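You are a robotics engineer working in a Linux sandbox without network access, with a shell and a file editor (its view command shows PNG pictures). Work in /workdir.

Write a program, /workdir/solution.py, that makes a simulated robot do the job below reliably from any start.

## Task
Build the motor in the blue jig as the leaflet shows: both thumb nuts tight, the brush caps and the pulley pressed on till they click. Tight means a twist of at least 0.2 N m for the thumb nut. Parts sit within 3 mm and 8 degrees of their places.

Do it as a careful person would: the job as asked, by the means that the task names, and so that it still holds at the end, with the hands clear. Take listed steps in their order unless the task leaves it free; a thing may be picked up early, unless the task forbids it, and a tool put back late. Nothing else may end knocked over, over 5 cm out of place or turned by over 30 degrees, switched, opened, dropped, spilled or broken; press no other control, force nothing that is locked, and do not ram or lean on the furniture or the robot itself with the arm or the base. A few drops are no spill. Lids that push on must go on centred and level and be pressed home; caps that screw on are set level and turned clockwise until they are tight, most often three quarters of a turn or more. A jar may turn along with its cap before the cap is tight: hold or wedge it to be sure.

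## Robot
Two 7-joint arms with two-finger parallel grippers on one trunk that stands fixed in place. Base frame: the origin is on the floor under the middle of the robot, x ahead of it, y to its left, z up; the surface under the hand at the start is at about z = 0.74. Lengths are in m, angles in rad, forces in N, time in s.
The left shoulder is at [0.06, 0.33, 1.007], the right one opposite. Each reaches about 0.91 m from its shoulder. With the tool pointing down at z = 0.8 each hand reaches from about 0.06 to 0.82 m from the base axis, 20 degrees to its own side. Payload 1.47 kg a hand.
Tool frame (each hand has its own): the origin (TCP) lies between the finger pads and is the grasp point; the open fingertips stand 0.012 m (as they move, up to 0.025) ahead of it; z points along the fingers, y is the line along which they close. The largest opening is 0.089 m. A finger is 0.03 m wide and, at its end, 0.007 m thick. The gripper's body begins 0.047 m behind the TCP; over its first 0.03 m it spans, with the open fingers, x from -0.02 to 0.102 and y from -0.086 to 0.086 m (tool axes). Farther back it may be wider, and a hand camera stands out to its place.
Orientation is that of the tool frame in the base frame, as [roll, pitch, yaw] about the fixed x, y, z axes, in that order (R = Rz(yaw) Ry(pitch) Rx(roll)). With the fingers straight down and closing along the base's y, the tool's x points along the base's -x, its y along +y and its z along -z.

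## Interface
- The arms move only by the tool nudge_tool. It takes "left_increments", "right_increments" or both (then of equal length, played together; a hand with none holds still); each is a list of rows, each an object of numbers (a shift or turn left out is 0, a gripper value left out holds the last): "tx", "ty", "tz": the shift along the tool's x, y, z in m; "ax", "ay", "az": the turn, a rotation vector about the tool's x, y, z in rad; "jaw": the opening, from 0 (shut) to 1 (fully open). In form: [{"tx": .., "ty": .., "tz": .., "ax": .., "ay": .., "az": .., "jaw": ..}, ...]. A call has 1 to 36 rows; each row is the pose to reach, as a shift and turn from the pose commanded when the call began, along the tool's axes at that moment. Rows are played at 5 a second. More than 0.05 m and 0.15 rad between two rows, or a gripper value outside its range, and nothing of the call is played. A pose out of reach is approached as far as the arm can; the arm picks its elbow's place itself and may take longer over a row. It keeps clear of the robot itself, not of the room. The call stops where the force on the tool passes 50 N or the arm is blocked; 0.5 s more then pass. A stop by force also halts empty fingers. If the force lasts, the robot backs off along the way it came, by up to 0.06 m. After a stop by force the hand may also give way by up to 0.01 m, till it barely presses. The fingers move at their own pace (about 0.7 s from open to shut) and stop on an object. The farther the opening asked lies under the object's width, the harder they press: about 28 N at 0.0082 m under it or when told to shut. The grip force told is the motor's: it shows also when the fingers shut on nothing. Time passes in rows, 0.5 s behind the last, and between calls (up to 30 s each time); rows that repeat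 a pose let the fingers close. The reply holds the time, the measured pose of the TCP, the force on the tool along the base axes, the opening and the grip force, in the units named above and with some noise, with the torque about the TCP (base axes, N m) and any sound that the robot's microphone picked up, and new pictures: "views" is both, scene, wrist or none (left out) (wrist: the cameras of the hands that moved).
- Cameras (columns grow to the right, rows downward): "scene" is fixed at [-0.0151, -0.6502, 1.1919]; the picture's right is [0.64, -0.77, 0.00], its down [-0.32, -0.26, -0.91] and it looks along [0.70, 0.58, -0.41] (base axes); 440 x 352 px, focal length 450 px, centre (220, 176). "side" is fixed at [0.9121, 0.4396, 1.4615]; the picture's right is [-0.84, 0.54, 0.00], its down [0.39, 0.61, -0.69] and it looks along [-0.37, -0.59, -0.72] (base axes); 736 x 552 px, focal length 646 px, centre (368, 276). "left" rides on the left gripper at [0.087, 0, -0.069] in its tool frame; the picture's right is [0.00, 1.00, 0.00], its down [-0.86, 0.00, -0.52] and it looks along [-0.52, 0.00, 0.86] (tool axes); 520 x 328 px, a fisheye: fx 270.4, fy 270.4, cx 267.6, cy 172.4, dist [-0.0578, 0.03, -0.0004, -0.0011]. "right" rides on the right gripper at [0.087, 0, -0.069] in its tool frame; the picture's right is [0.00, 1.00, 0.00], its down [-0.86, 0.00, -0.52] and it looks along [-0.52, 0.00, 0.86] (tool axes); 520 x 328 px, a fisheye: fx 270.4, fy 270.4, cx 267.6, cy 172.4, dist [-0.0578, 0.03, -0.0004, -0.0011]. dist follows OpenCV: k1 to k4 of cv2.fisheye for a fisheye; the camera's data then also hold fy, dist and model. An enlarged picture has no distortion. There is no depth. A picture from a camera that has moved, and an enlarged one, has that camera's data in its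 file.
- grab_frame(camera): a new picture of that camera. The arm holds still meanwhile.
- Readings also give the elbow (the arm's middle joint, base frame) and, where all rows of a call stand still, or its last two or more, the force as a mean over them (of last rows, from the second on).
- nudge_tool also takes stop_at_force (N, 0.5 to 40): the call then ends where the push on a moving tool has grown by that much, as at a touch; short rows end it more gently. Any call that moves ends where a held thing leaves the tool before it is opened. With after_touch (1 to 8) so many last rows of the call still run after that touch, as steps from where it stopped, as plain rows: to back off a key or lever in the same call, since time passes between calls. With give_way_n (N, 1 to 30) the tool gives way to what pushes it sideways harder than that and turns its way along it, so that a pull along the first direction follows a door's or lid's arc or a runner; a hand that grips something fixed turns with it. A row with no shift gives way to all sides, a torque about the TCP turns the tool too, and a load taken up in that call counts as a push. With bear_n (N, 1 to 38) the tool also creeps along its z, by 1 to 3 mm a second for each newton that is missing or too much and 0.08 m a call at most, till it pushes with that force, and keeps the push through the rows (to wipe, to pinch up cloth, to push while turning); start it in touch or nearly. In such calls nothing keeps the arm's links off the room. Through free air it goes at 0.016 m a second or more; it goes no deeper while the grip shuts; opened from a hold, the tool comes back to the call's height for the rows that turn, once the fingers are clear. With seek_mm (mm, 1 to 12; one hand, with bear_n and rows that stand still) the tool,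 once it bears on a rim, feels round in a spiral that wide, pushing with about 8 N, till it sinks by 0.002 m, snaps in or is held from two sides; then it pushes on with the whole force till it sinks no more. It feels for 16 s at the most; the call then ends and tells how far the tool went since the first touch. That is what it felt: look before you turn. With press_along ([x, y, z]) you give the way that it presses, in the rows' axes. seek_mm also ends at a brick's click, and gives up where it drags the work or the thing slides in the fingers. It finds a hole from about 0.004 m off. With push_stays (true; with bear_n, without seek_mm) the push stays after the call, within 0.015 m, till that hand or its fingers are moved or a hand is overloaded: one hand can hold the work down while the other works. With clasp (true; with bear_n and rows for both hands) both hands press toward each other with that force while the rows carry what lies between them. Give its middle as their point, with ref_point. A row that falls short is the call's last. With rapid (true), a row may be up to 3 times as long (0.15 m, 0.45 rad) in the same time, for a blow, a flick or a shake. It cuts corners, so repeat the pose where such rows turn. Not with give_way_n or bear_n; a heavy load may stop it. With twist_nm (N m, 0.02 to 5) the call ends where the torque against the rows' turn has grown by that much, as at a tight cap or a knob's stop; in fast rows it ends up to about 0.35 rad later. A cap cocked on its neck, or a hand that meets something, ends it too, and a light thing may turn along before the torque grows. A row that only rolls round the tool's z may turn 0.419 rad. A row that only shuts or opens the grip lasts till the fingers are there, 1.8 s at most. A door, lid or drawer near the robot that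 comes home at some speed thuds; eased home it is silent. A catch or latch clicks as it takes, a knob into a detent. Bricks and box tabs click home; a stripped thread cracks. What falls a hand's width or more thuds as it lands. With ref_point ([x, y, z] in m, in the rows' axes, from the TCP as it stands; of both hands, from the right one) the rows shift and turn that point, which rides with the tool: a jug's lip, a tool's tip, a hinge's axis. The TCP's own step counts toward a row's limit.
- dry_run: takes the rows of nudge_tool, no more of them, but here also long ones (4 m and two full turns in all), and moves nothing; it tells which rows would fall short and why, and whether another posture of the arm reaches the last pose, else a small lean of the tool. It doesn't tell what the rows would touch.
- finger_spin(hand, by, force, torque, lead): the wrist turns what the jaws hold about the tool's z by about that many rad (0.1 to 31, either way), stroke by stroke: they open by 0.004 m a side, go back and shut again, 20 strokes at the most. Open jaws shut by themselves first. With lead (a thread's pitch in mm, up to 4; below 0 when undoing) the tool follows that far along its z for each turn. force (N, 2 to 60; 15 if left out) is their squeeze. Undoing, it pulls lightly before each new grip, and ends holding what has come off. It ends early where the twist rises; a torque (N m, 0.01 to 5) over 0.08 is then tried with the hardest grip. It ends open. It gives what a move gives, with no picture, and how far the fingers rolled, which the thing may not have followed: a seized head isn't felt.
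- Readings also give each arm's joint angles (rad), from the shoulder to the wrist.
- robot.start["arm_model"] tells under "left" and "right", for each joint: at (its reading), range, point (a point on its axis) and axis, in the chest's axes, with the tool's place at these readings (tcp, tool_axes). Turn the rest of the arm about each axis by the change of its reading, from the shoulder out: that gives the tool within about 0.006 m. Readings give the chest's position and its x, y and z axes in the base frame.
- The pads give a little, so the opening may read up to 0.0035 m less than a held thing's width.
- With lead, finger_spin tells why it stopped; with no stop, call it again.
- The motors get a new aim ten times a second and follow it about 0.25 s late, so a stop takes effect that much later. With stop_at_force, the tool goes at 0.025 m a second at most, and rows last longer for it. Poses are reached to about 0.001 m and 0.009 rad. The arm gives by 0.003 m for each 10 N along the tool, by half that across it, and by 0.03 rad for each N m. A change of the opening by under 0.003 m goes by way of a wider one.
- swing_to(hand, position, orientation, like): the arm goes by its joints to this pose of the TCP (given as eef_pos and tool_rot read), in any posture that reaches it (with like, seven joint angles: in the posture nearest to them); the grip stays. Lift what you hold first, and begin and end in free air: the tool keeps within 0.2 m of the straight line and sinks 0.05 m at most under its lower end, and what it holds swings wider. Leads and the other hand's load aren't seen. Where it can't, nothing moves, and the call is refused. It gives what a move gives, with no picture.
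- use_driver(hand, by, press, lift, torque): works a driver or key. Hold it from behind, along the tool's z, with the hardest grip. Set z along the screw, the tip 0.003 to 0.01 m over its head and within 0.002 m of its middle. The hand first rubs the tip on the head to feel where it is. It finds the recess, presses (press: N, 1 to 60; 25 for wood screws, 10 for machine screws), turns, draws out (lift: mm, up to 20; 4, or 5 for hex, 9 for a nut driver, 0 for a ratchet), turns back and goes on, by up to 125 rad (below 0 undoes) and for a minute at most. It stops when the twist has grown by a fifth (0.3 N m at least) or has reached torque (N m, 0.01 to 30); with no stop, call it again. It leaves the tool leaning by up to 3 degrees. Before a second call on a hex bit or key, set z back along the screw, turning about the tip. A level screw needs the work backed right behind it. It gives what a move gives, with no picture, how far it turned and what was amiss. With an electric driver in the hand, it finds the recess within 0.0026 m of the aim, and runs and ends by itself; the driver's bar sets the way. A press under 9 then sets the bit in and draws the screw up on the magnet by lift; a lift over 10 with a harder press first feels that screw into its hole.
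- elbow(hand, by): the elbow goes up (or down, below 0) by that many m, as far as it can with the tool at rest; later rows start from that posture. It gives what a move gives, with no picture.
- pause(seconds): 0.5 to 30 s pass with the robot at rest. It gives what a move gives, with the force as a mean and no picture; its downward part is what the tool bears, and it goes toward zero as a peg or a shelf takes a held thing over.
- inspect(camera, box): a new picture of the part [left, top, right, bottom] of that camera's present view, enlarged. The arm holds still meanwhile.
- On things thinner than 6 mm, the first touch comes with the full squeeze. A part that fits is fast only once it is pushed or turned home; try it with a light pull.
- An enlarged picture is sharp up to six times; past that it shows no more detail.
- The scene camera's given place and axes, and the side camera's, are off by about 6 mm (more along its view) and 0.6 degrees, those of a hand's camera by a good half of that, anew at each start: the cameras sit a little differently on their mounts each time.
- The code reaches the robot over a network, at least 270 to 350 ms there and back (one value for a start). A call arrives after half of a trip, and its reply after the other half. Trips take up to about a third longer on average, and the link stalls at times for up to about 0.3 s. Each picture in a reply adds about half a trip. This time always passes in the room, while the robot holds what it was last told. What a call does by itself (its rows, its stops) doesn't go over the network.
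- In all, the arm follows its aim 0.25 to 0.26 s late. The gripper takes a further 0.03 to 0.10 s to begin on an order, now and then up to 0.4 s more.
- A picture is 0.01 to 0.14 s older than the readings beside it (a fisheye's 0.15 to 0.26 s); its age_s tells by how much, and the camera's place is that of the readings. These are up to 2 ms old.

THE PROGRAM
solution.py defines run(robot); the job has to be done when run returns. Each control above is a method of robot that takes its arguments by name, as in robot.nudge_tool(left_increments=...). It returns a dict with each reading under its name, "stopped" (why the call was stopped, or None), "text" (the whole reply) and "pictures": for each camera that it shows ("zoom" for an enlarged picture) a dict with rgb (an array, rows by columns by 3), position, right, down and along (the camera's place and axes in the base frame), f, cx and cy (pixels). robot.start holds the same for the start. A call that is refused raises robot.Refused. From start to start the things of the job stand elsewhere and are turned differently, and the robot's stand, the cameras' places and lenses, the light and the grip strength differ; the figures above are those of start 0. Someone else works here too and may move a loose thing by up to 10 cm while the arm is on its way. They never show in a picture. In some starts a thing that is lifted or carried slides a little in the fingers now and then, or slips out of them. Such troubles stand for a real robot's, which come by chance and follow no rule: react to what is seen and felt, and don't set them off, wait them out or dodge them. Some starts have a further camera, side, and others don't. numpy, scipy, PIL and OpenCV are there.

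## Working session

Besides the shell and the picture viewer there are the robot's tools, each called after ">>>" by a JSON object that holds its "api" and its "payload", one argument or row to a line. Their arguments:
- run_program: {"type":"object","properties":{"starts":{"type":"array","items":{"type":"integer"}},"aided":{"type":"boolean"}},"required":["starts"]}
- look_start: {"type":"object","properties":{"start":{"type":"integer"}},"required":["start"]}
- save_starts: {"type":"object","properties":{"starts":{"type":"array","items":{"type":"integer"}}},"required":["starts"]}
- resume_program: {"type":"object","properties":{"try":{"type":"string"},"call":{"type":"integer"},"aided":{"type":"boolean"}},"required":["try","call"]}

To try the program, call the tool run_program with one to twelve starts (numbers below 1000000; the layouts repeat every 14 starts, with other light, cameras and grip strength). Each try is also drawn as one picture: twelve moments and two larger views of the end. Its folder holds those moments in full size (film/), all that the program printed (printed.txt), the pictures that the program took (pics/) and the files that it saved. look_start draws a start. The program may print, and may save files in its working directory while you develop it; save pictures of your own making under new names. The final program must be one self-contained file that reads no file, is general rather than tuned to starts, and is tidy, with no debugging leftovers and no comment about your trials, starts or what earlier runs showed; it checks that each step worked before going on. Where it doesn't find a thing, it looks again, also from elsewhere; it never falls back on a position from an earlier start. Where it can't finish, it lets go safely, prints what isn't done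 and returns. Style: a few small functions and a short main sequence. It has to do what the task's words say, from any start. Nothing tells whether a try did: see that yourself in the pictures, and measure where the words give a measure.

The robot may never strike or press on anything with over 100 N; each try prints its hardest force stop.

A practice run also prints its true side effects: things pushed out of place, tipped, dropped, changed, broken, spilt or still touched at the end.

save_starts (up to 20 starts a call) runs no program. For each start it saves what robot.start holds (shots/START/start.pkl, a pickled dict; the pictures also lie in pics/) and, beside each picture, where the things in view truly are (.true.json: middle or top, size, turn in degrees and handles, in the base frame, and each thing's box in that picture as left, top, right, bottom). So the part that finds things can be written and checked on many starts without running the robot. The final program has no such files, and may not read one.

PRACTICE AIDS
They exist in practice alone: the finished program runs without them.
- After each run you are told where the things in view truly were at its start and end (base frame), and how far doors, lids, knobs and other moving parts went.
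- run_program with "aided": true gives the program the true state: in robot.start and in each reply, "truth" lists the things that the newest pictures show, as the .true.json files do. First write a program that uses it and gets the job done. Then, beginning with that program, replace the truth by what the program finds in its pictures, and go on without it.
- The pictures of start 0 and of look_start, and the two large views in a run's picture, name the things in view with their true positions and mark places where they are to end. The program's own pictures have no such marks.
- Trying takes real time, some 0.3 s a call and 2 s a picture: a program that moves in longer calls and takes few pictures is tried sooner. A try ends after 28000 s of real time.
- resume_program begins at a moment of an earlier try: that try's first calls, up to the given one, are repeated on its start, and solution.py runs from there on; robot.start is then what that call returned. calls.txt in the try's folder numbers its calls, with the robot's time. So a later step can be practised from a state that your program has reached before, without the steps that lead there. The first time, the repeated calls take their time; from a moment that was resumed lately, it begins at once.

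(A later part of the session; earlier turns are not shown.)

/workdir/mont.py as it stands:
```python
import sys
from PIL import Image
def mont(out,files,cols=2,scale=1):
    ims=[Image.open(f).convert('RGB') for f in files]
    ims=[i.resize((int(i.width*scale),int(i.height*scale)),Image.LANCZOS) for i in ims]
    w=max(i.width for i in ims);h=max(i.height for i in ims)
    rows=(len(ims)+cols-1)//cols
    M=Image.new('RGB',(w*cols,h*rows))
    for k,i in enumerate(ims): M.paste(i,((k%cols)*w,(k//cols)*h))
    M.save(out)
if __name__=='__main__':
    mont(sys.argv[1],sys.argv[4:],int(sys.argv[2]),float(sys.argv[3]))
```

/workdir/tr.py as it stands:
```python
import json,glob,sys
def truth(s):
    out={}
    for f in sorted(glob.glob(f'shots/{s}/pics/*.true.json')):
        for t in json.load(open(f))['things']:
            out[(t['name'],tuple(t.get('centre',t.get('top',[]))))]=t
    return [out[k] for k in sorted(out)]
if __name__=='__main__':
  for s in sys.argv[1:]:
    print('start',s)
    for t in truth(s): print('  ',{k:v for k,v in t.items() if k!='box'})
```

View /workdir/v/a.png

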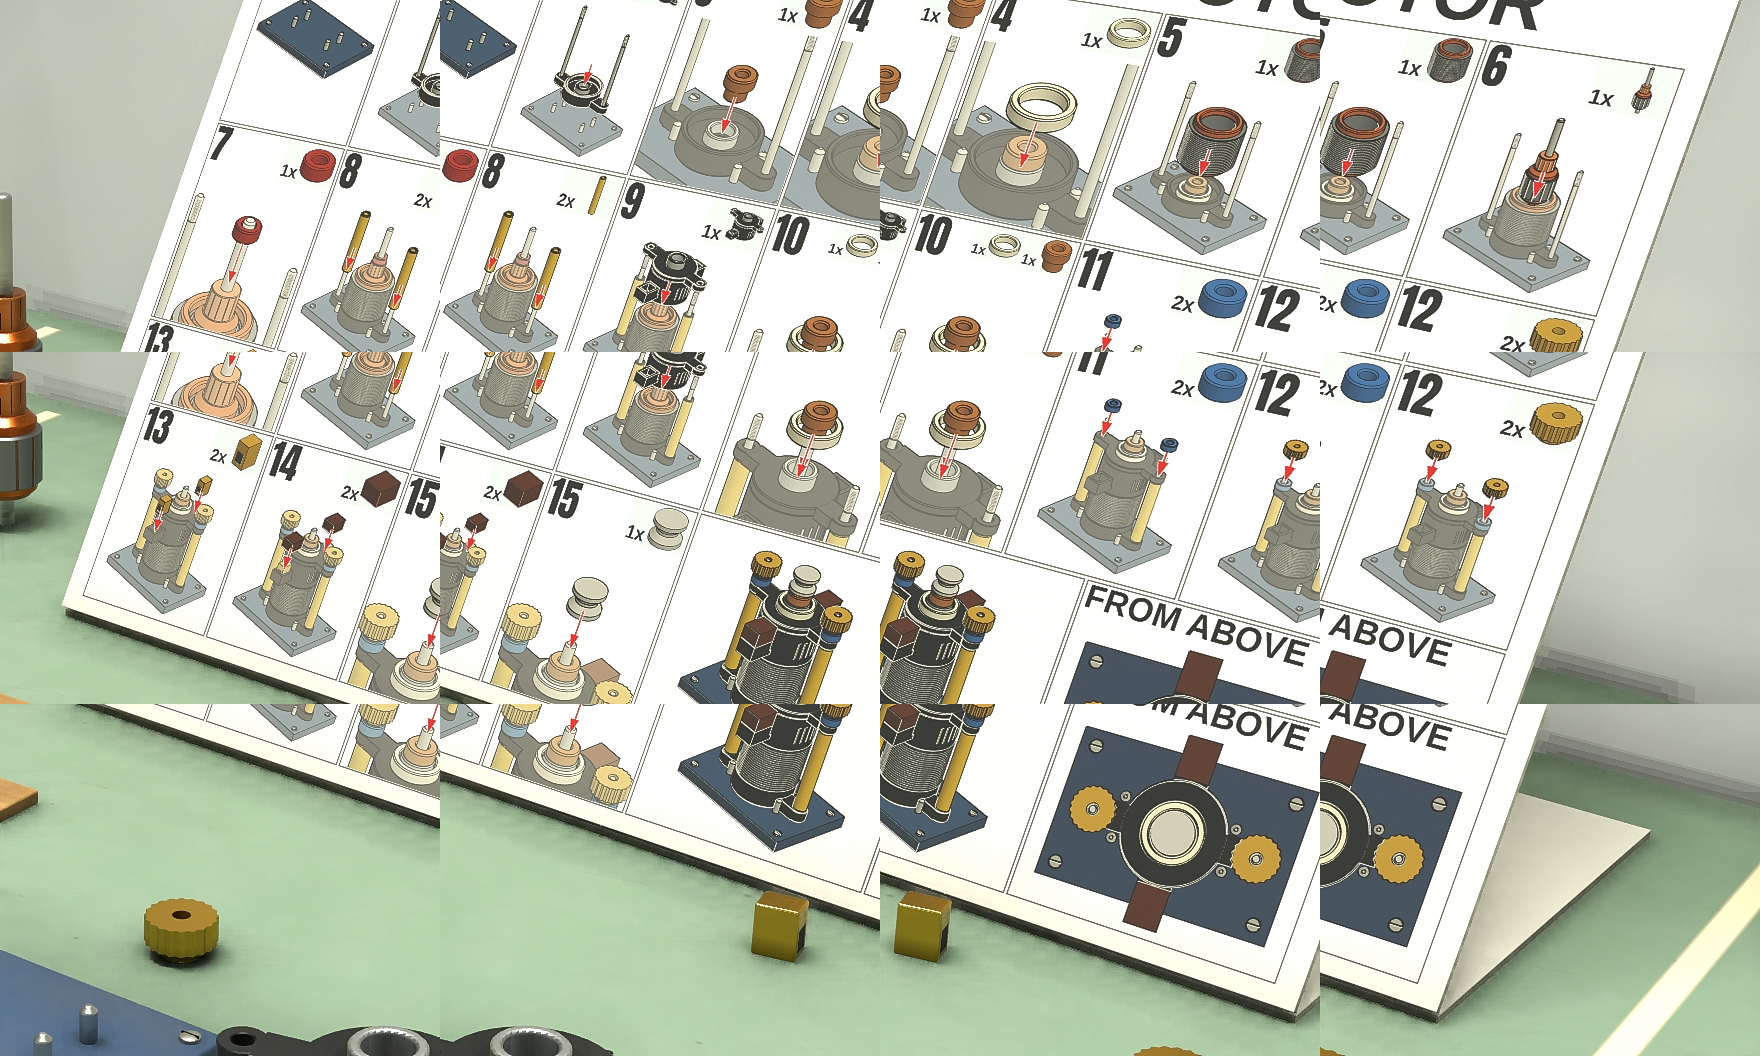

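View /workdir/v/b.png

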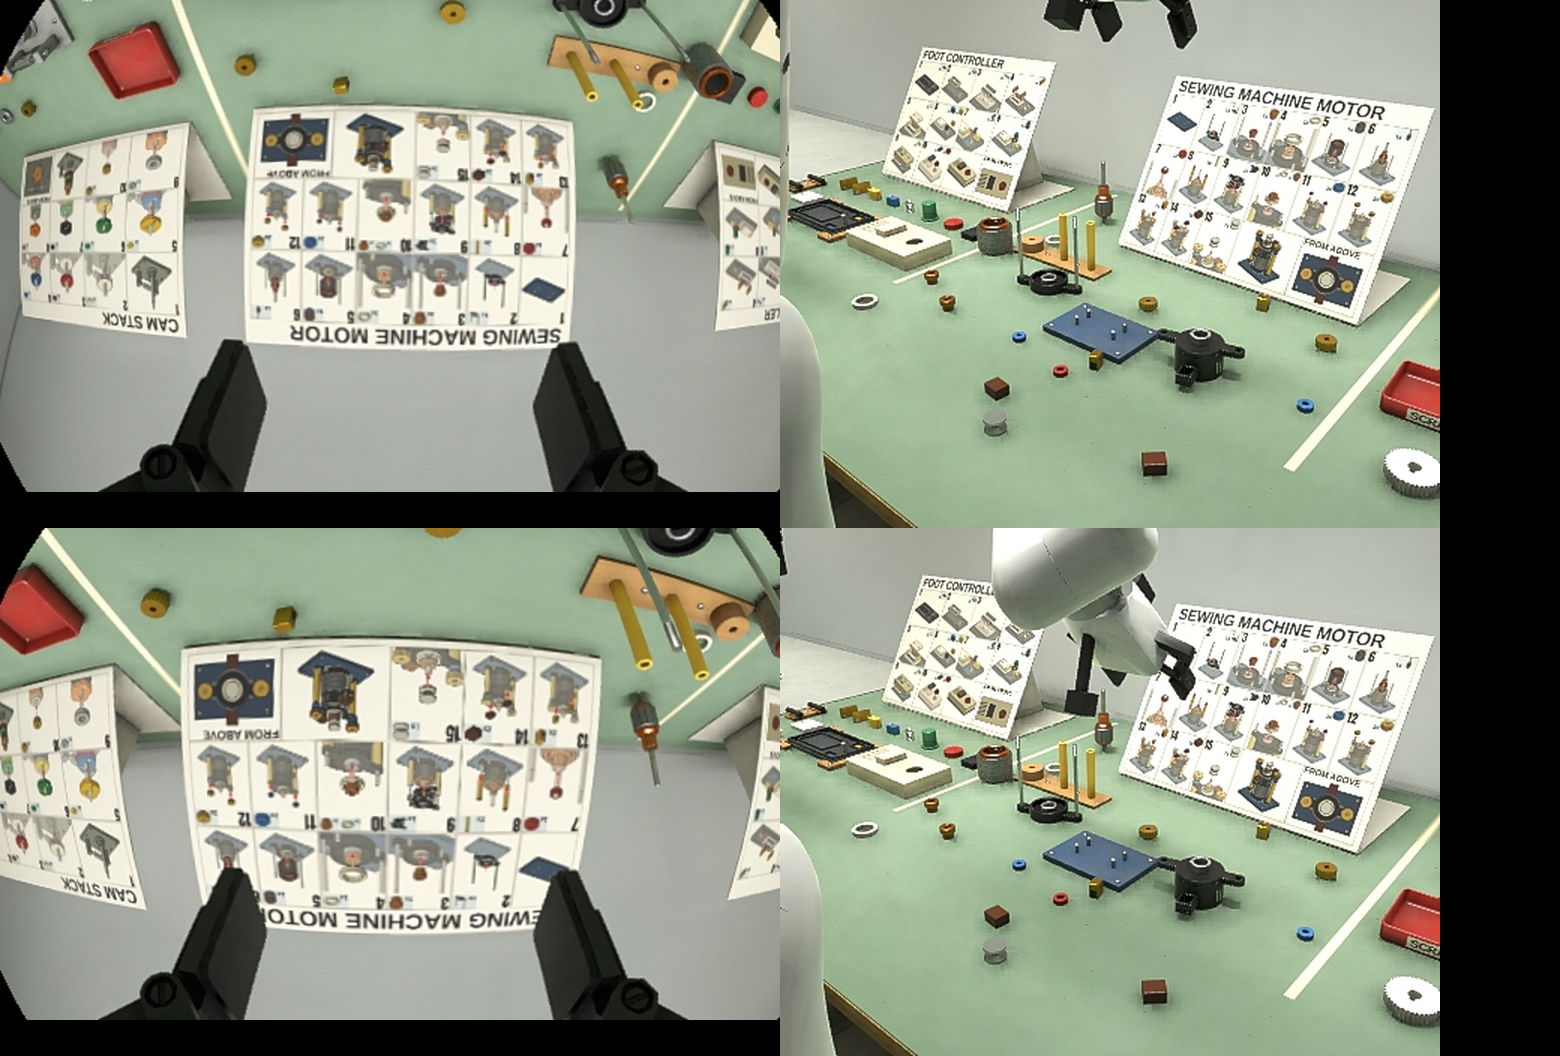

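```bash
cd /workdir; python3 mont.py v/a.png 3 0.9 $(for i in 1 2 3 4 5 6; do echo shots/$i/pics/000_side.png; done);  python3 mont.py v/b.png 3 0.9 $(for i in 7 8 9 10 11 12 13; do echo shots/$i/pics/000_side.png; done); python3 - <<'E'
from tr import truth
import collections,pickle
D=collections.defaultdict(list)
for s in range(14):
    for t in truth(s): D[t['name']].append((s,*t['centre'],t['yaw']))
for k,v in D.items():
    print(k,len(v)); print('  ',' '.join('%d:(%.2f,%.2f%s)'%(a[0],a[1],a[2],',%.3f'%a[3] if k=='armature' else '') for a in v))
for s in range(14):
    d=pickle.load(open(f'shots/{s}/start.pkl','rb'))
    print(s,d['left_eef_pos'],d['right_eef_pos'],d['chest position'],[(c,p['position'].round(2).tolist(),p['f']) for c,p in d['pictures'].items() if c in('scene','side')], d['pictures']['left']['f'],d['pictures']['left']['cx'],d['pictures']['left']['dist'])
E
```

```text
armature 14
   0:(0.88,0.11,0.799) 1:(0.54,-0.05,0.809) 2:(0.75,-0.01,0.799) 3:(0.39,-0.03,0.799) 4:(0.70,0.34,0.799) 5:(0.58,0.04,0.809) 6:(0.60,0.18,0.799) 7:(0.79,0.23,0.757) 8:(0.56,0.16,0.799) 9:(0.37,0.11,0.799) 10:(0.67,0.06,0.799) 11:(0.61,0.14,0.799) 12:(0.79,0.21,0.799) 13:(0.75,0.25,0.799)
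bronze bush 28
   0:(0.48,0.07) 0:(0.52,0.15) 1:(0.57,0.09) 1:(0.72,0.01) 2:(0.52,-0.18) 2:(0.69,-0.23) 3:(0.52,0.12) 3:(0.53,0.07) 4:(0.34,0.01) 4:(0.68,0.03) 5:(0.42,0.06) 5:(0.71,0.12) 6:(0.61,0.31) 6:(0.82,0.26) 7:(0.47,-0.12) 7:(0.62,0.17) 8:(0.42,-0.10) 8:(0.67,-0.19) 9:(0.67,0.34) 9:(0.69,-0.03) 10:(0.38,0.03) 10:(0.79,-0.13) 11:(0.54,0.02) 11:(0.60,0.07) 12:(0.57,0.25) 12:(0.66,0.32) 13:(0.40,-0.04) 13:(0.44,0.05)
brush cartridge 28
   0:(0.50,-0.19) 0:(0.76,-0.28) 1:(0.61,0.07) 1:(0.64,-0.24) 2:(0.44,-0.20) 2:(0.55,-0.31) 3:(0.47,-0.03) 3:(0.50,-0.04) 4:(0.49,-0.00) 4:(0.66,-0.23) 5:(0.50,-0.26) 5:(0.62,-0.05) 6:(0.62,-0.14) 6:(0.63,-0.18) 7:(0.46,-0.44) 7:(0.63,-0.15) 8:(0.66,-0.36) 8:(0.69,-0.13) 9:(0.70,-0.20) 9:(0.73,0.04) 10:(0.65,-0.36) 10:(0.69,-0.17) 11:(0.61,-0.18) 11:(0.64,-0.12) 12:(0.52,-0.02) 12:(0.73,0.01) 13:(0.45,-0.27) 13:(0.71,-0.11)
field ring 14
   0:(0.67,0.17) 1:(0.55,0.16) 2:(0.59,0.09) 3:(0.64,0.17) 4:(0.56,0.13) 5:(0.34,0.13) 6:(0.41,0.09) 7:(0.70,-0.10) 8:(0.46,0.13) 9:(0.42,0.28) 10:(0.59,0.05) 11:(0.49,0.14) 12:(0.46,0.23) 13:(0.48,0.28)
oil ring 28
   0:(0.42,0.17) 0:(0.75,0.12) 1:(0.41,0.19) 1:(0.75,-0.17) 2:(0.54,0.02) 2:(0.78,0.22) 3:(0.76,0.27) 3:(0.78,0.18) 4:(0.40,-0.00) 4:(0.60,0.25) 5:(0.56,0.24) 5:(0.62,0.17) 6:(0.66,0.08) 6:(0.80,0.36) 7:(0.44,0.07) 7:(0.55,0.19) 8:(0.37,0.05) 8:(0.76,0.17) 9:(0.58,0.13) 9:(0.81,0.35) 10:(0.46,0.15) 10:(0.84,0.14) 11:(0.36,0.15) 11:(0.76,0.21) 12:(0.56,0.19) 12:(0.79,-0.01) 13:(0.45,-0.01) 13:(0.76,0.29)
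stud sleeve 28
   0:(0.70,-0.01) 0:(0.70,0.05) 1:(0.70,0.09) 1:(0.70,0.15) 2:(0.70,0.04) 2:(0.70,0.10) 3:(0.70,0.09) 3:(0.70,0.15) 4:(0.70,0.14) 4:(0.70,0.20) 5:(0.70,0.19) 5:(0.70,0.25) 6:(0.70,0.19) 6:(0.70,0.25) 7:(0.70,0.04) 7:(0.70,0.10) 8:(0.70,-0.01) 8:(0.70,0.05) 9:(0.70,0.14) 9:(0.70,0.20) 10:(0.75,-0.06) 10:(0.75,-0.00) 11:(0.70,0.04) 11:(0.70,0.10) 12:(0.75,0.14) 12:(0.75,0.20) 13:(0.70,0.14) 13:(0.70,0.20)
studded end bell 14
   0:(0.62,0.00) 1:(0.43,0.03) 2:(0.42,0.09) 3:(0.42,0.10) 4:(0.39,0.24) 5:(0.38,0.24) 6:(0.37,0.20) 7:(0.55,0.04) 8:(0.54,0.01) 9:(0.44,0.01) 10:(0.47,-0.16) 11:(0.42,-0.06) 12:(0.46,0.08) 13:(0.60,0.14)
thick washer 28
   0:(0.49,-0.07) 0:(0.58,-0.42) 1:(0.36,-0.34) 1:(0.43,-0.04) 2:(0.43,-0.40) 2:(0.67,-0.06) 3:(0.64,-0.18) 3:(0.73,-0.22) 4:(0.44,-0.33) 4:(0.77,-0.29) 5:(0.59,-0.16) 5:(0.69,0.01) 6:(0.56,-0.13) 6:(0.57,-0.18) 7:(0.58,-0.34) 7:(0.65,-0.38) 8:(0.58,-0.44) 8:(0.75,-0.47) 9:(0.38,-0.08) 9:(0.73,-0.07) 10:(0.63,-0.29) 10:(0.71,-0.26) 11:(0.47,-0.36) 11:(0.49,-0.32) 12:(0.38,-0.06) 12:(0.58,-0.27) 13:(0.59,-0.07) 13:(0.66,-0.11)
thrust collar 14
   0:(0.47,-0.17) 1:(0.69,-0.15) 2:(0.62,-0.20) 3:(0.60,0.03) 4:(0.52,0.29) 5:(0.65,0.01) 6:(0.59,0.36) 7:(0.76,-0.36) 8:(0.54,-0.25) 9:(0.64,0.08) 10:(0.81,-0.30) 11:(0.66,0.10) 12:(0.71,-0.13) 13:(0.76,-0.11)
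thumb nut 14
   0:(0.71,-0.39) 1:(0.60,-0.33) 2:(0.76,-0.34) 3:(0.57,-0.28) 4:(0.48,0.21) 5:(0.75,-0.06) 6:(0.57,-0.07) 7:(0.59,-0.24) 8:(0.38,-0.19) 9:(0.50,0.22) 10:(0.74,-0.36) 11:(0.69,-0.27) 12:(0.76,-0.29) 13:(0.47,-0.07)
top end bell 14
   0:(0.58,-0.29) 1:(0.46,-0.23) 2:(0.44,-0.06) 3:(0.45,-0.21) 4:(0.54,-0.17) 5:(0.43,-0.10) 6:(0.45,-0.04) 7:(0.38,-0.10) 8:(0.43,-0.45) 9:(0.53,-0.16) 10:(0.52,-0.32) 11:(0.45,-0.21) 12:(0.61,-0.14) 13:(0.54,-0.17)
0 [0.4526, 0.0965, 1.0036] [0.5402, -0.3111, 0.9877] [0.0, 0.0002, 1.007] [('scene', [-0.02, -0.65, 1.19], 449.7), ('side', [0.91, 0.44, 1.46], 645.5)] 270.4 267.6 [-0.0578  0.03   -0.0004 -0.0011]
1 [0.4207, 0.1929, 1.0361] [0.4875, -0.2181, 1.0033] [-0.0001, 0.0002, 1.007] [('scene', [0.06, -0.79, 1.1], 483.6), ('side', [0.85, 0.55, 1.48], 638.2)] 270.4 267.6 [-0.0578  0.03   -0.0004 -0.0011]
2 [0.426, 0.1804, 1.069] [0.4335, -0.162, 1.005] [-0.0001, 0.0001, 1.007] [('scene', [0.16, -0.89, 1.12], 415.4), ('side', [0.09, -0.92, 1.76], 758.3)] 270.4 267.6 [-0.0578  0.03   -0.0004 -0.0011]
3 [0.4243, 0.1853, 1.0608] [0.447, -0.1198, 1.0081] [0.0, -0.0001, 1.007] [('scene', [0.04, -0.69, 1.19], 462.8), ('side', [0.21, 0.58, 1.5], 728.0)] 270.4 267.6 [-0.0578  0.03   -0.0004 -0.0011]
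4 [0.3625, 0.148, 1.085] [0.4184, -0.1983, 1.0537] [-0.0001, -0.0001, 1.0069] [('scene', [0.05, -0.74, 1.17], 483.6), ('side', [0.21, 0.72, 1.41], 719.5)] 270.4 267.6 [-0.0578  0.03   -0.0004 -0.0011]
5 [0.4801, 0.2353, 1.0102] [0.434, -0.1613, 1.0581] [0.0002, 0.0, 1.007] [('scene', [-0.03, 0.69, 1.09], 483.6), ('side', [0.32, -0.71, 1.34], 659.1)] 270.4 267.6 [-0.0578  0.03   -0.0004 -0.0011]
6 [0.4096, 0.2157, 1.0753] [0.4449, -0.1272, 0.9822] [0.0001, -0.0002, 1.0071] [('scene', [0.01, 0.82, 1.15], 483.6), ('side', [0.42, -0.66, 1.47], 691.3)] 270.4 267.6 [-0.0578  0.03   -0.0004 -0.0011]
7 [0.4375, 0.1513, 0.9898] [0.4159, -0.2033, 1.0379] [0.0, 0.0, 1.0069] [('scene', [0.16, -0.86, 1.28], 451.7), ('side', [0.72, -0.68, 1.62], 557.9)] 270.4 267.6 [-0.0578  0.03   -0.0004 -0.0011]
8 [0.4372, 0.1514, 1.0525] [0.3979, -0.2371, 1.0916] [-0.0, -0.0001, 1.0069] [('scene', [0.05, -0.83, 1.25], 440.5), ('side', [0.73, -0.72, 1.59], 532.6)] 270.4 267.6 [-0.0578  0.03   -0.0004 -0.0011]
9 [0.4681, 0.2577, 0.9831] [0.4277, -0.177, 1.001] [0.0, 0.0, 1.0069] [('scene', [-0.04, -0.67, 1.17], 483.6), ('side', [0.69, -0.7, 1.47], 642.5)] 270.4 267.6 [-0.0578  0.03   -0.0004 -0.0011]
10 [0.4876, 0.0836, 1.0422] [0.3795, -0.2653, 1.0915] [0.0, -0.0001, 1.007] [('scene', [-0.06, -0.77, 1.14], 458.7), ('side', [0.43, -0.69, 1.61], 630.2)] 270.4 267.6 [-0.0578  0.03   -0.0004 -0.0011]
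11 [0.5631, 0.231, 0.9824] [0.5718, -0.2551, 0.9984] [0.0001, -0.0001, 1.0071] [('scene', [0.04, -0.83, 1.18], 483.6), ('side', [0.84, -0.73, 1.41], 758.3)] 270.4 267.6 [-0.0578  0.03   -0.0004 -0.0011]
12 [0.4249, 0.183, 1.079] [0.4076, -0.2193, 1.0861] [-0.0002, 0.0001, 1.007] [('scene', [0.06, 0.7, 1.26], 475.9), ('side', [0.22, -0.72, 1.36], 682.3)] 270.4 267.6 [-0.0578  0.03   -0.0004 -0.0011]
13 [0.4185, 0.1975, 1.0727] [0.4388, -0.147, 1.0427] [-0.0001, 0.0001, 1.0072] [('scene', [0.18, -0.79, 1.16], 467.0), ('side', [0.27, 0.64, 1.48], 676.2)] 270.4 267.6 [-0.0578  0.03   -0.0004 -0.0011]
```

View /workdir/v/a.png

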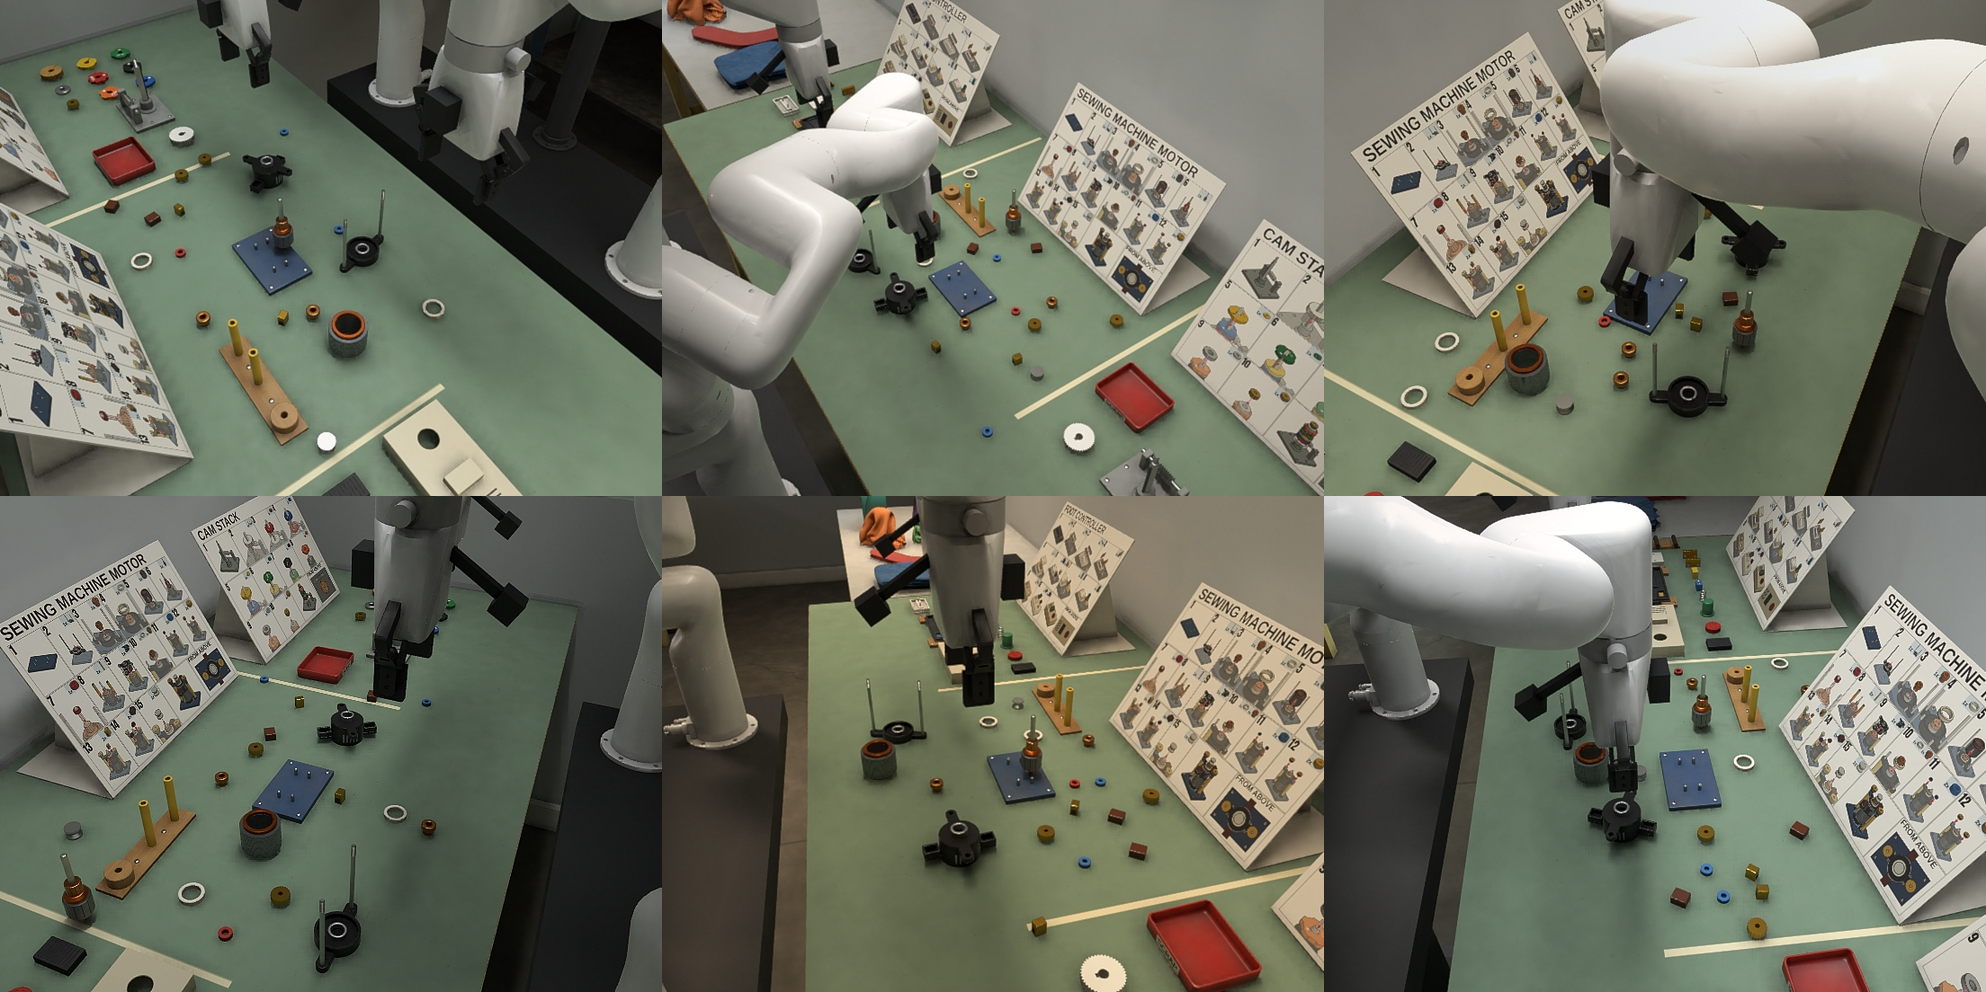

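View /workdir/v/b.png

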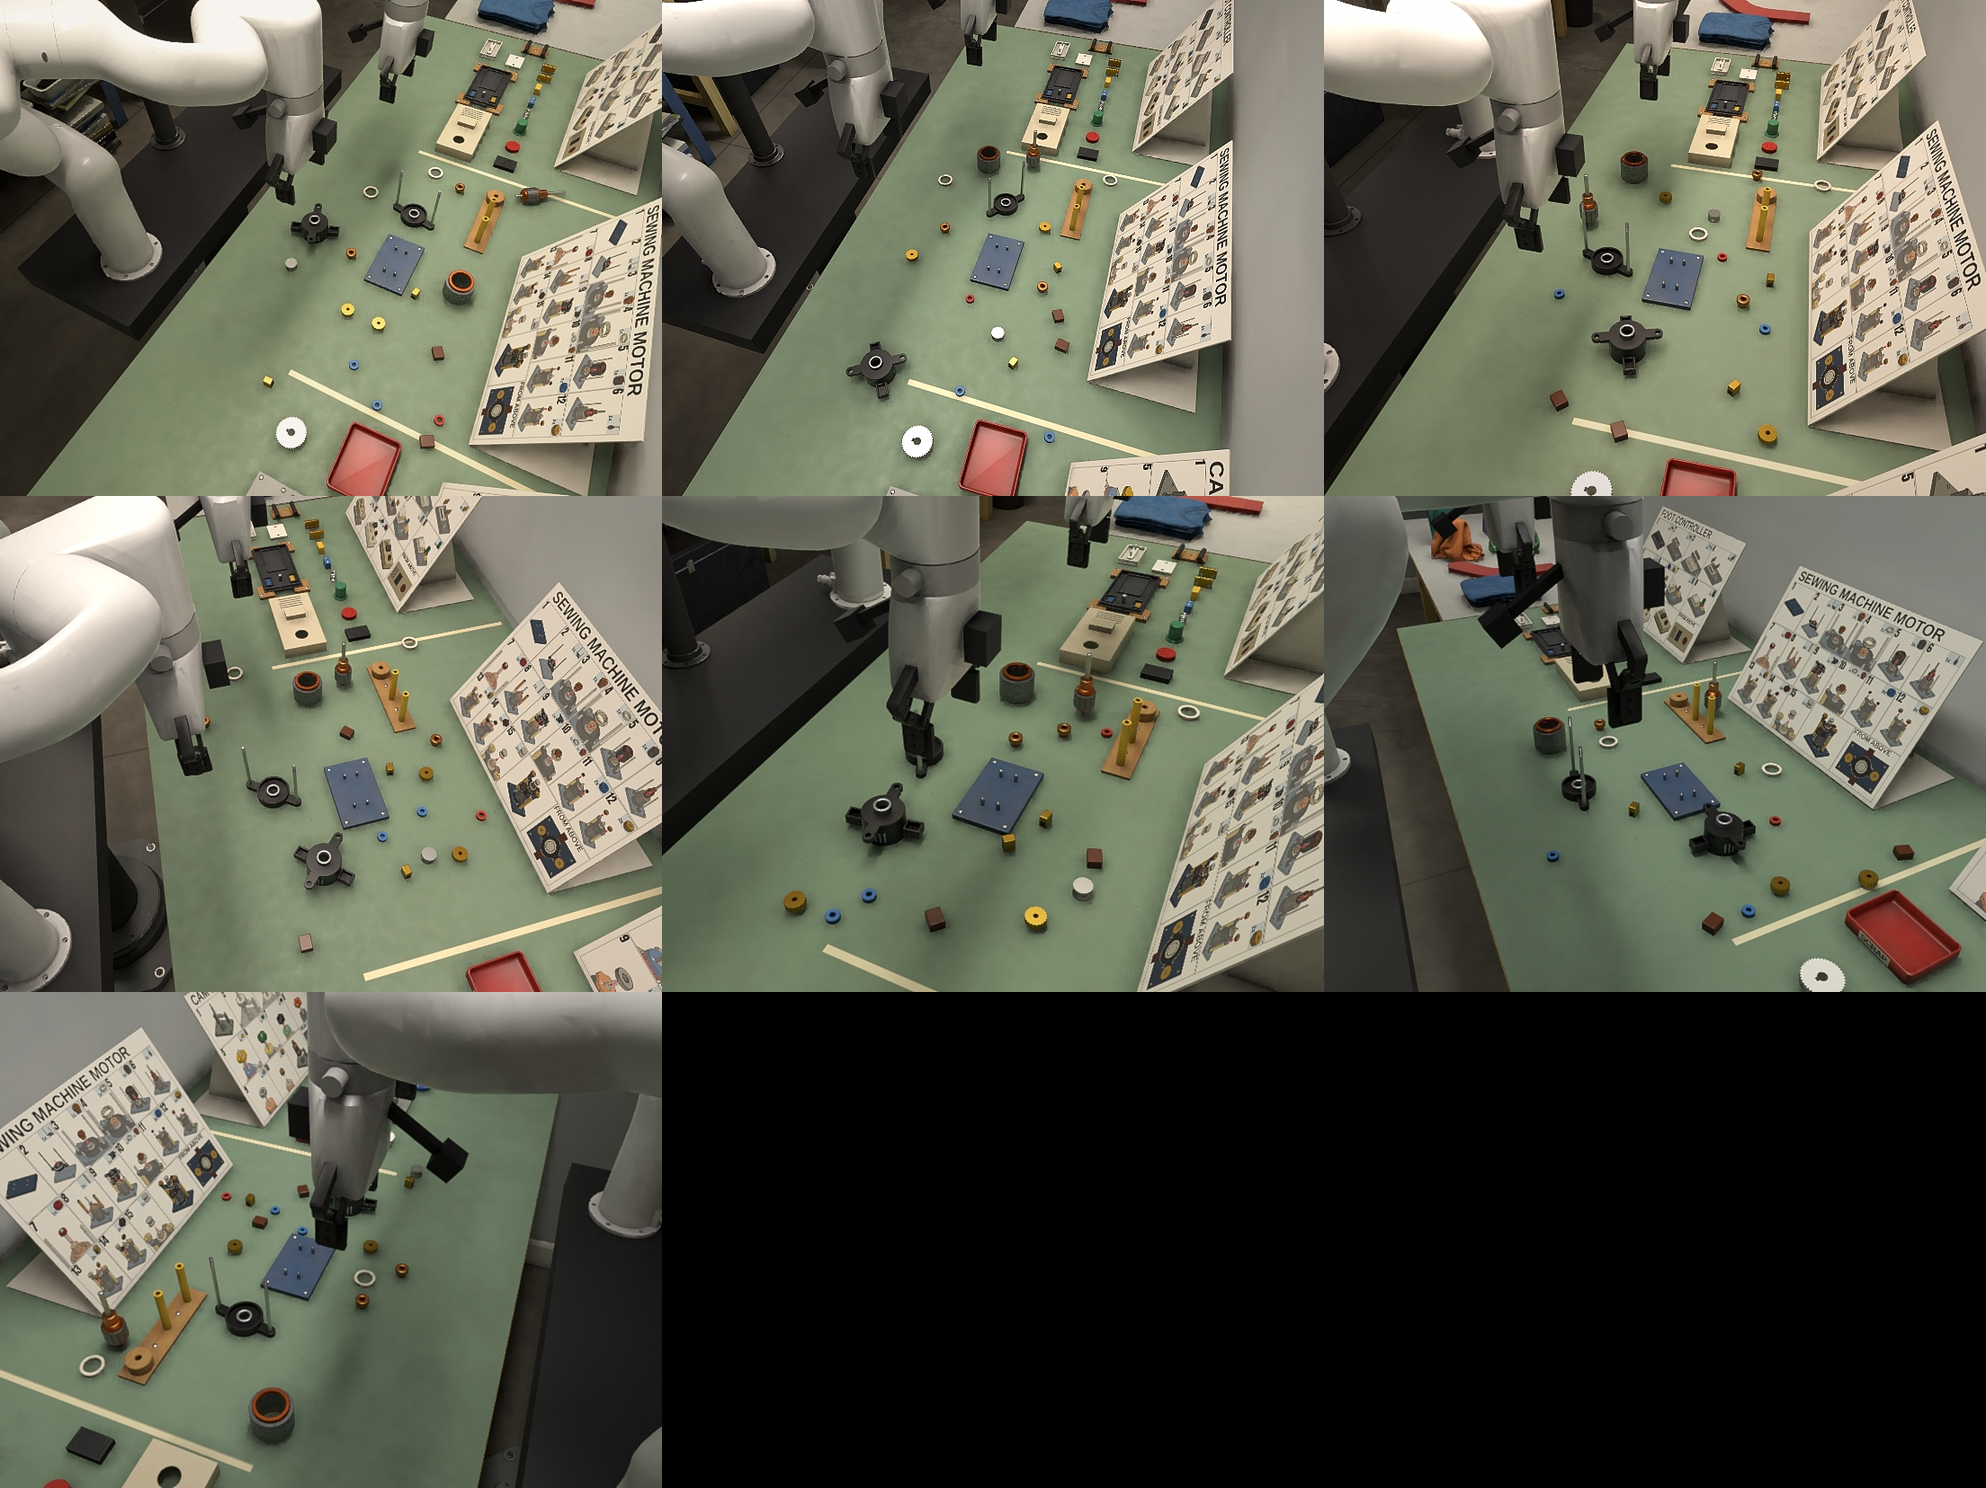

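```bash
cd /workdir; cat > lib0.py <<'E'
import numpy as np, cv2, pickle, time
from PIL import Image
from scipy.spatial.transform import Rotation as Rot
np.set_printoptions(precision=4,suppress=True,linewidth=160)
def Rz(a): return Rot.from_euler('z',a).as_matrix()
def Ry(a): return Rot.from_euler('y',a).as_matrix()
def Rx(a): return Rot.from_euler('x',a).as_matrix()
def wrap(a): return (a+np.pi)%(2*np.pi)-np.pi
FLIP=np.diag([1.,-1,-1])
def down(head,tilt=0,roll=0): return Rz(head)@FLIP@Ry(tilt)@Rx(roll)
SH={'left':np.array([.06,.33,1.007]),'right':np.array([.06,-.33,1.007])}
CAMP=np.array([.087,0,-.069]); CAMR=np.array([[0,1,0],[-.856,0,-.517],[-.517,0,.856]]).T
def proj(p,X):
    d=np.atleast_2d(X)-p['position']; c=d@np.array([p['right'],p['down'],p['along']]).T
    if p.get('model')=='fisheye':
        r=np.hypot(c[:,0],c[:,1]); t=np.arctan2(r,c[:,2]); k=p['dist']
        td=t*(1+k[0]*t**2+k[1]*t**4+k[2]*t**6+k[3]*t**8); uv=c[:,:2]*(td/np.maximum(r,1e-9))[:,None]
    else: uv=c[:,:2]/c[:,2:]
    return uv*p['f']+[p['cx'],p['cy']]
class Bot:
    def __init__(s,robot):
        s.r=robot; s.st=dict(robot.start); s.log=[]
    def upd(s,r): s.st.update(r); return r
    def P(s,h): return np.array(s.st[h+'_eef_pos'])
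    def R(s,h): return Rot.from_euler('xyz',s.st[h+'_tool_rot']).as_matrix()
    def rows(s,h,poses,jaw=None):
        P,R=s.P(h),s.R(h); rows=[]
        for p,Q in poses:
            r=dict(zip(('tx','ty','tz','ax','ay','az'),map(float,np.r_[R.T@(p-P),Rot.from_matrix(R.T@Q).as_rotvec()])))
            if jaw is not None: r['jaw']=jaw
            rows.append(r)
        return rows
    def move(s,h,p=None,R=None,jaw=None,step=0.04,hold=0,**kw):
        P0,R0=s.P(h),s.R(h)
        p=P0 if p is None else np.array(p,float); R=R0 if R is None else R
        def split(Q):
            ax=np.cross([0,0,-1],Q[:,2]); n=np.linalg.norm(ax); lean=ax/max(n,1e-9)*np.arctan2(n,-Q[2,2])
            U=Rot.from_rotvec(-lean).as_matrix()@Q
            return np.arctan2(U[1,0],U[0,0]),lean
        az=lambda q:np.arctan2(q[1]-SH[h][1],q[0]-SH[h][0])
        h0,l0=split(R0);h1,l1=split(R)
        j7=s.st[h+'_joint angles'][6]*(1 if h=='left' else -1)
        h0=az(P0)+j7+wrap(h0-az(P0)-j7)
        h1n=h0+wrap(h1-h0)
        h1=h1n if abs(h1n-az(p))<3.25 else az(p)+wrap(h1-az(p))
        n=int(max(1,np.ceil(np.linalg.norm(p-P0)/step),np.ceil((abs(h1-h0)+np.linalg.norm(l1-l0))/0.135)))
        poses=[(P0+(p-P0)*k/n,Rot.from_rotvec(l0+(l1-l0)*k/n).as_matrix()@down(h0+(h1-h0)*k/n)) for k in list(range(1,n+1))+[n]*hold]
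        m=22 if abs(h1-h0)>2.9 else 36
        while poses:
            r=s.upd(s.r.nudge_tool(**{h+'_increments':s.rows(h,poses[:m],jaw)},**kw)); poses=poses[m:]
            if r['stopped']: print('STOP',r['stopped']); break
        ex=[l for l in r['text'].split('\n') if not l.startswith(('left_','right_','chest','time')) and 'joints allow' not in l]
        if ex: print(ex)
        return r
    def keep(s,tag,h,p):
        s.log.append(dict(tag=tag,hand=h,pic=p,P=s.P(h) if h in SH else None,R=s.R(h) if h in SH else None,st={k:v for k,v in s.st.items() if k not in('pictures','arm_model')}))
    def grab(s,h,tag=''):
        p=s.r.grab_frame(camera=h)['pictures'][h]; s.keep(tag,h,p); return p
    def cam(s,h):
        if h not in SH: return s.fixed[h]
        C=s.R(h)@CAMR
        return dict(position=s.P(h)+s.R(h)@CAMP,right=C[:,0],down=C[:,1],along=C[:,2],f=270.4,cx=267.6,cy=172.4,dist=[-0.0578, 0.03, -0.0004, -0.0011],model='fisheye')
    def zoom(s,h,X,rad,tag=''):
        c=s.cam(h); u,v=proj(c,X)[0]; r=c['f']*rad/np.linalg.norm(X-c['position'])
        p=s.r.inspect(camera=h,box=[int(u-r),int(v-r),int(u+r),int(v+r)])['pictures']['zoom']; s.keep(tag,h,p); return p
    def aim(s,h,X,R,dist,up=0.25,**kw):
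        d=CAMR@np.array([0,-np.sin(up),np.cos(up)])
        return s.move(h,np.array(X)-R@(CAMP+d*dist),R,**kw)
    def save(s): pickle.dump(s.log,open('log.pkl','wb'))
E
cat lib0.py > solution.py; cat >> solution.py <<'E'
def run(robot):
    b=Bot(robot); b.fixed=robot.start['pictures']
    print(len(robot.start['truth']),type(robot.start['truth']))
    J=np.array([0.55,-0.135,0.75])
    try:
      for h,o in(('right','left'),('left','right')):
        b.move(o,[0.3,0.45*(1 if o=='left' else -1),1.08],down(-1.5 if o=='left' else 1.5))
        s=1 if h=='right' else -1
        for head,tilt,roll,d in [(3,0,0,.27),(2,.3,0,.25),(1.,0,.3,.27),(0,.3,0,.25),(-1,0,-.3,.3),(-2,0.4,0,.25),(-2,-0.2,0,.33),(0,0,0,.4)]:
            t=time.time(); t0=b.st['time']
            b.aim(h,J,down(s*head,tilt,roll),d,up=0.35,hold=1)
            t1=time.time()
            b.zoom(h,J,0.085,'cal'); t2=time.time(); b.grab(h,'calraw')
            print(h,b.P(h),b.st[h+'_joint angles'],'sim %.1f real %.1f pic %.1f %.1f'%(b.st['time']-t0,t1-t,t2-t1,time.time()-t2))
      h='left'
      for d in [(2,0,0),(1,0,0),(.5,0,0),(-.5,0,0),(-.5,0,0),(-1,0,0),(0,.5,0),(0,.5,0),(0,-.5,0),(0,-.3,0),(0,0,-30),(0,0,-5),(0,0,-5),(0,0,5),(0,0,0)]:
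          p=b.P(h); b.move(h,p+np.array(d)/1000); print(d,(b.P(h)-p)*1000,b.st[h+'_tool_rot'],b.st[h+'_wrist_force'])
    finally: b.save()
E
```

```text
(no output)
```

>>> {"api": "run_program", "payload": {
  "starts": [0],
  "aided": true
}}

```text
start 0: the program crashed; ended at 6 s after 3 calls; force stops 0; side effects: none; picture: runs/004_start0/film.png
truly, at the start (base frame, m): studded end bell middle [0.621, 0.004, 0.8], turned 106.0 degrees; bronze bush middle [0.52, 0.153, 0.749], turned 7.0 degrees; bronze bush middle [0.482, 0.066, 0.749], turned 126.0 degrees; oil ring middle [0.417, 0.17, 0.744], turned -154.0 degrees; oil ring middle [0.751, 0.118, 0.744], turned -72.0 degrees; field ring middle [0.665, 0.172, 0.766], turned -85.0 degrees; armature middle [0.877, 0.114, 0.799], turned -122.0 degrees; stud sleeve middle [0.699, 0.047, 0.785], turned -90.0 degrees; stud sleeve middle [0.699, -0.011, 0.785], turned -90.0 degrees; thrust collar middle [0.465, -0.168, 0.744], turned -73.0 degrees; top end bell middle [0.577, -0.287, 0.764], turned -77.0 degrees; thick washer middle [0.583, -0.42, 0.744], turned -113.0 degrees; brush cartridge middle [0.502, -0.191, 0.75], turned 106.0 degrees; thick washer middle [0.488, -0.072, 0.744], turned 15.0 degrees; brush cartridge middle [0.758, -0.275, 0.75], turned -170.0 degrees; thumb nut middle [0.714, -0.386, 0.747], turned 18.0 degrees
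truly, at the end (base frame, m): studded end bell middle [0.621, 0.004, 0.8], turned 106.0 degrees; bronze bush middle [0.52, 0.153, 0.749], turned 7.0 degrees; bronze bush middle [0.482, 0.066, 0.749], turned 126.0 degrees; oil ring middle [0.417, 0.17, 0.744], turned -154.0 degrees; oil ring middle [0.751, 0.118, 0.744], turned -72.0 degrees; field ring middle [0.665, 0.172, 0.766], turned -85.0 degrees; armature middle [0.877, 0.114, 0.799], turned -122.0 degrees; stud sleeve middle [0.699, 0.047, 0.785], turned -90.0 degrees; stud sleeve middle [0.699, -0.011, 0.785], turned -90.0 degrees; thrust collar middle [0.465, -0.168, 0.744], turned -73.0 degrees; top end bell middle [0.577, -0.287, 0.764], turned -77.0 degrees; thick washer middle [0.583, -0.42, 0.744], turned -113.0 degrees; brush cartridge middle [0.502, -0.191, 0.75], turned 106.0 degrees; thick washer middle [0.488, -0.072, 0.744], turned 15.0 degrees; brush cartridge middle [0.758, -0.275, 0.75], turned -170.0 degrees; thumb nut middle [0.714, -0.386, 0.747], turned 18.0 degrees
16 <class 'list'>
Traceback (most recent call last):
  File "solution.py", line 82, in run
    b.zoom(h,J,0.085,'cal'); t2=time.time(); b.grab(h,'calraw')
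    ~~~~~~^^^^^^^^^^^^^^^^^
  File "solution.py", line 65, in zoom
    p=s.r.inspect(camera=h,box=[int(u-r),int(v-r),int(u+r),int(v+r)])['pictures']['zoom']; s.keep(tag,h,p); return p
      ~~~~~~~~~~~^^^^^^^^^^^^^^^^^^^^^^^^^^^^^^^^^^^^^^^^^^^^^^^^^^^^
Refused: -5 is not a number from 0 to 328
```

```bash
cd /workdir; python3 - <<'E'
for f in('lib0.py','solution.py'):
    t=open(f).read()
    t=t.replace("        p=s.r.inspect(camera=h,box=[int(u-r)","        H,W=(328,520) if h in SH else c['rgb'].shape[:2]; r=min(r,H/2-1); u=np.clip(u,r,W-r); v=np.clip(v,r,H-r)\n        p=s.r.inspect(camera=h,box=[int(u-r)")
    t=t.replace("FLIP=np","import builtins\n_f=open('out.txt','a') if __name__=='<run_path>' else None\ndef print(*a): builtins.print(*a,file=_f,flush=True)\nFLIP=np")
    open(f,'w').write(t)
E
```

```text
(no output)
```

>>> {"api": "run_program", "payload": {
  "starts": [0],
  "aided": true
}}

```text
start 0: the program ran to its end; ended at 92 s after 65 calls; force stops 0; side effects: none; picture: runs/005_start0/film.png
truly, at the start (base frame, m): studded end bell middle [0.621, 0.004, 0.8], turned 106.0 degrees; bronze bush middle [0.52, 0.153, 0.749], turned 7.0 degrees; bronze bush middle [0.482, 0.066, 0.749], turned 126.0 degrees; oil ring middle [0.417, 0.17, 0.744], turned -154.0 degrees; oil ring middle [0.751, 0.118, 0.744], turned -72.0 degrees; field ring middle [0.665, 0.172, 0.766], turned -85.0 degrees; armature middle [0.877, 0.114, 0.799], turned -122.0 degrees; stud sleeve middle [0.699, 0.047, 0.785], turned -90.0 degrees; stud sleeve middle [0.699, -0.011, 0.785], turned -90.0 degrees; thrust collar middle [0.465, -0.168, 0.744], turned -73.0 degrees; top end bell middle [0.577, -0.287, 0.764], turned -77.0 degrees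; thick washer middle [0.583, -0.42, 0.744], turned -113.0 degrees; brush cartridge middle [0.502, -0.191, 0.75], turned 106.0 degrees; thick washer middle [0.488, -0.072, 0.744], turned 15.0 degrees; brush cartridge middle [0.758, -0.275, 0.75], turned -170.0 degrees; thumb nut middle [0.714, -0.386, 0.747], turned 18.0 degrees
truly, at the end (base frame, m): studded end bell middle [0.621, 0.004, 0.8], turned 106.0 degrees; bronze bush middle [0.52, 0.153, 0.749], turned 7.0 degrees; bronze bush middle [0.482, 0.066, 0.749], turned 126.0 degrees; oil ring middle [0.417, 0.17, 0.744], turned -154.0 degrees; oil ring middle [0.751, 0.118, 0.744], turned -72.0 degrees; field ring middle [0.665, 0.172, 0.766], turned -85.0 degrees; armature middle [0.877, 0.114, 0.799], turned -122.0 degrees; stud sleeve middle [0.699, 0.047, 0.785], turned -90.0 degrees; stud sleeve middle [0.699, -0.011, 0.785], turned -90.0 degrees; thrust collar middle [0.465, -0.168, 0.744], turned -73.0 degrees; top end bell middle [0.577, -0.287, 0.764], turned -77.0 degrees; thick washer middle [0.583, -0.42, 0.744], turned -113.0 degrees; brush cartridge middle [0.502, -0.191, 0.75], turned 106.0 degrees; thick washer middle [0.488, -0.072, 0.744], turned 15.0 degrees; brush cartridge middle [0.758, -0.275, 0.75], turned -170.0 degrees; thumb nut middle [0.714, -0.386, 0.747], turned 18.0 degrees
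```

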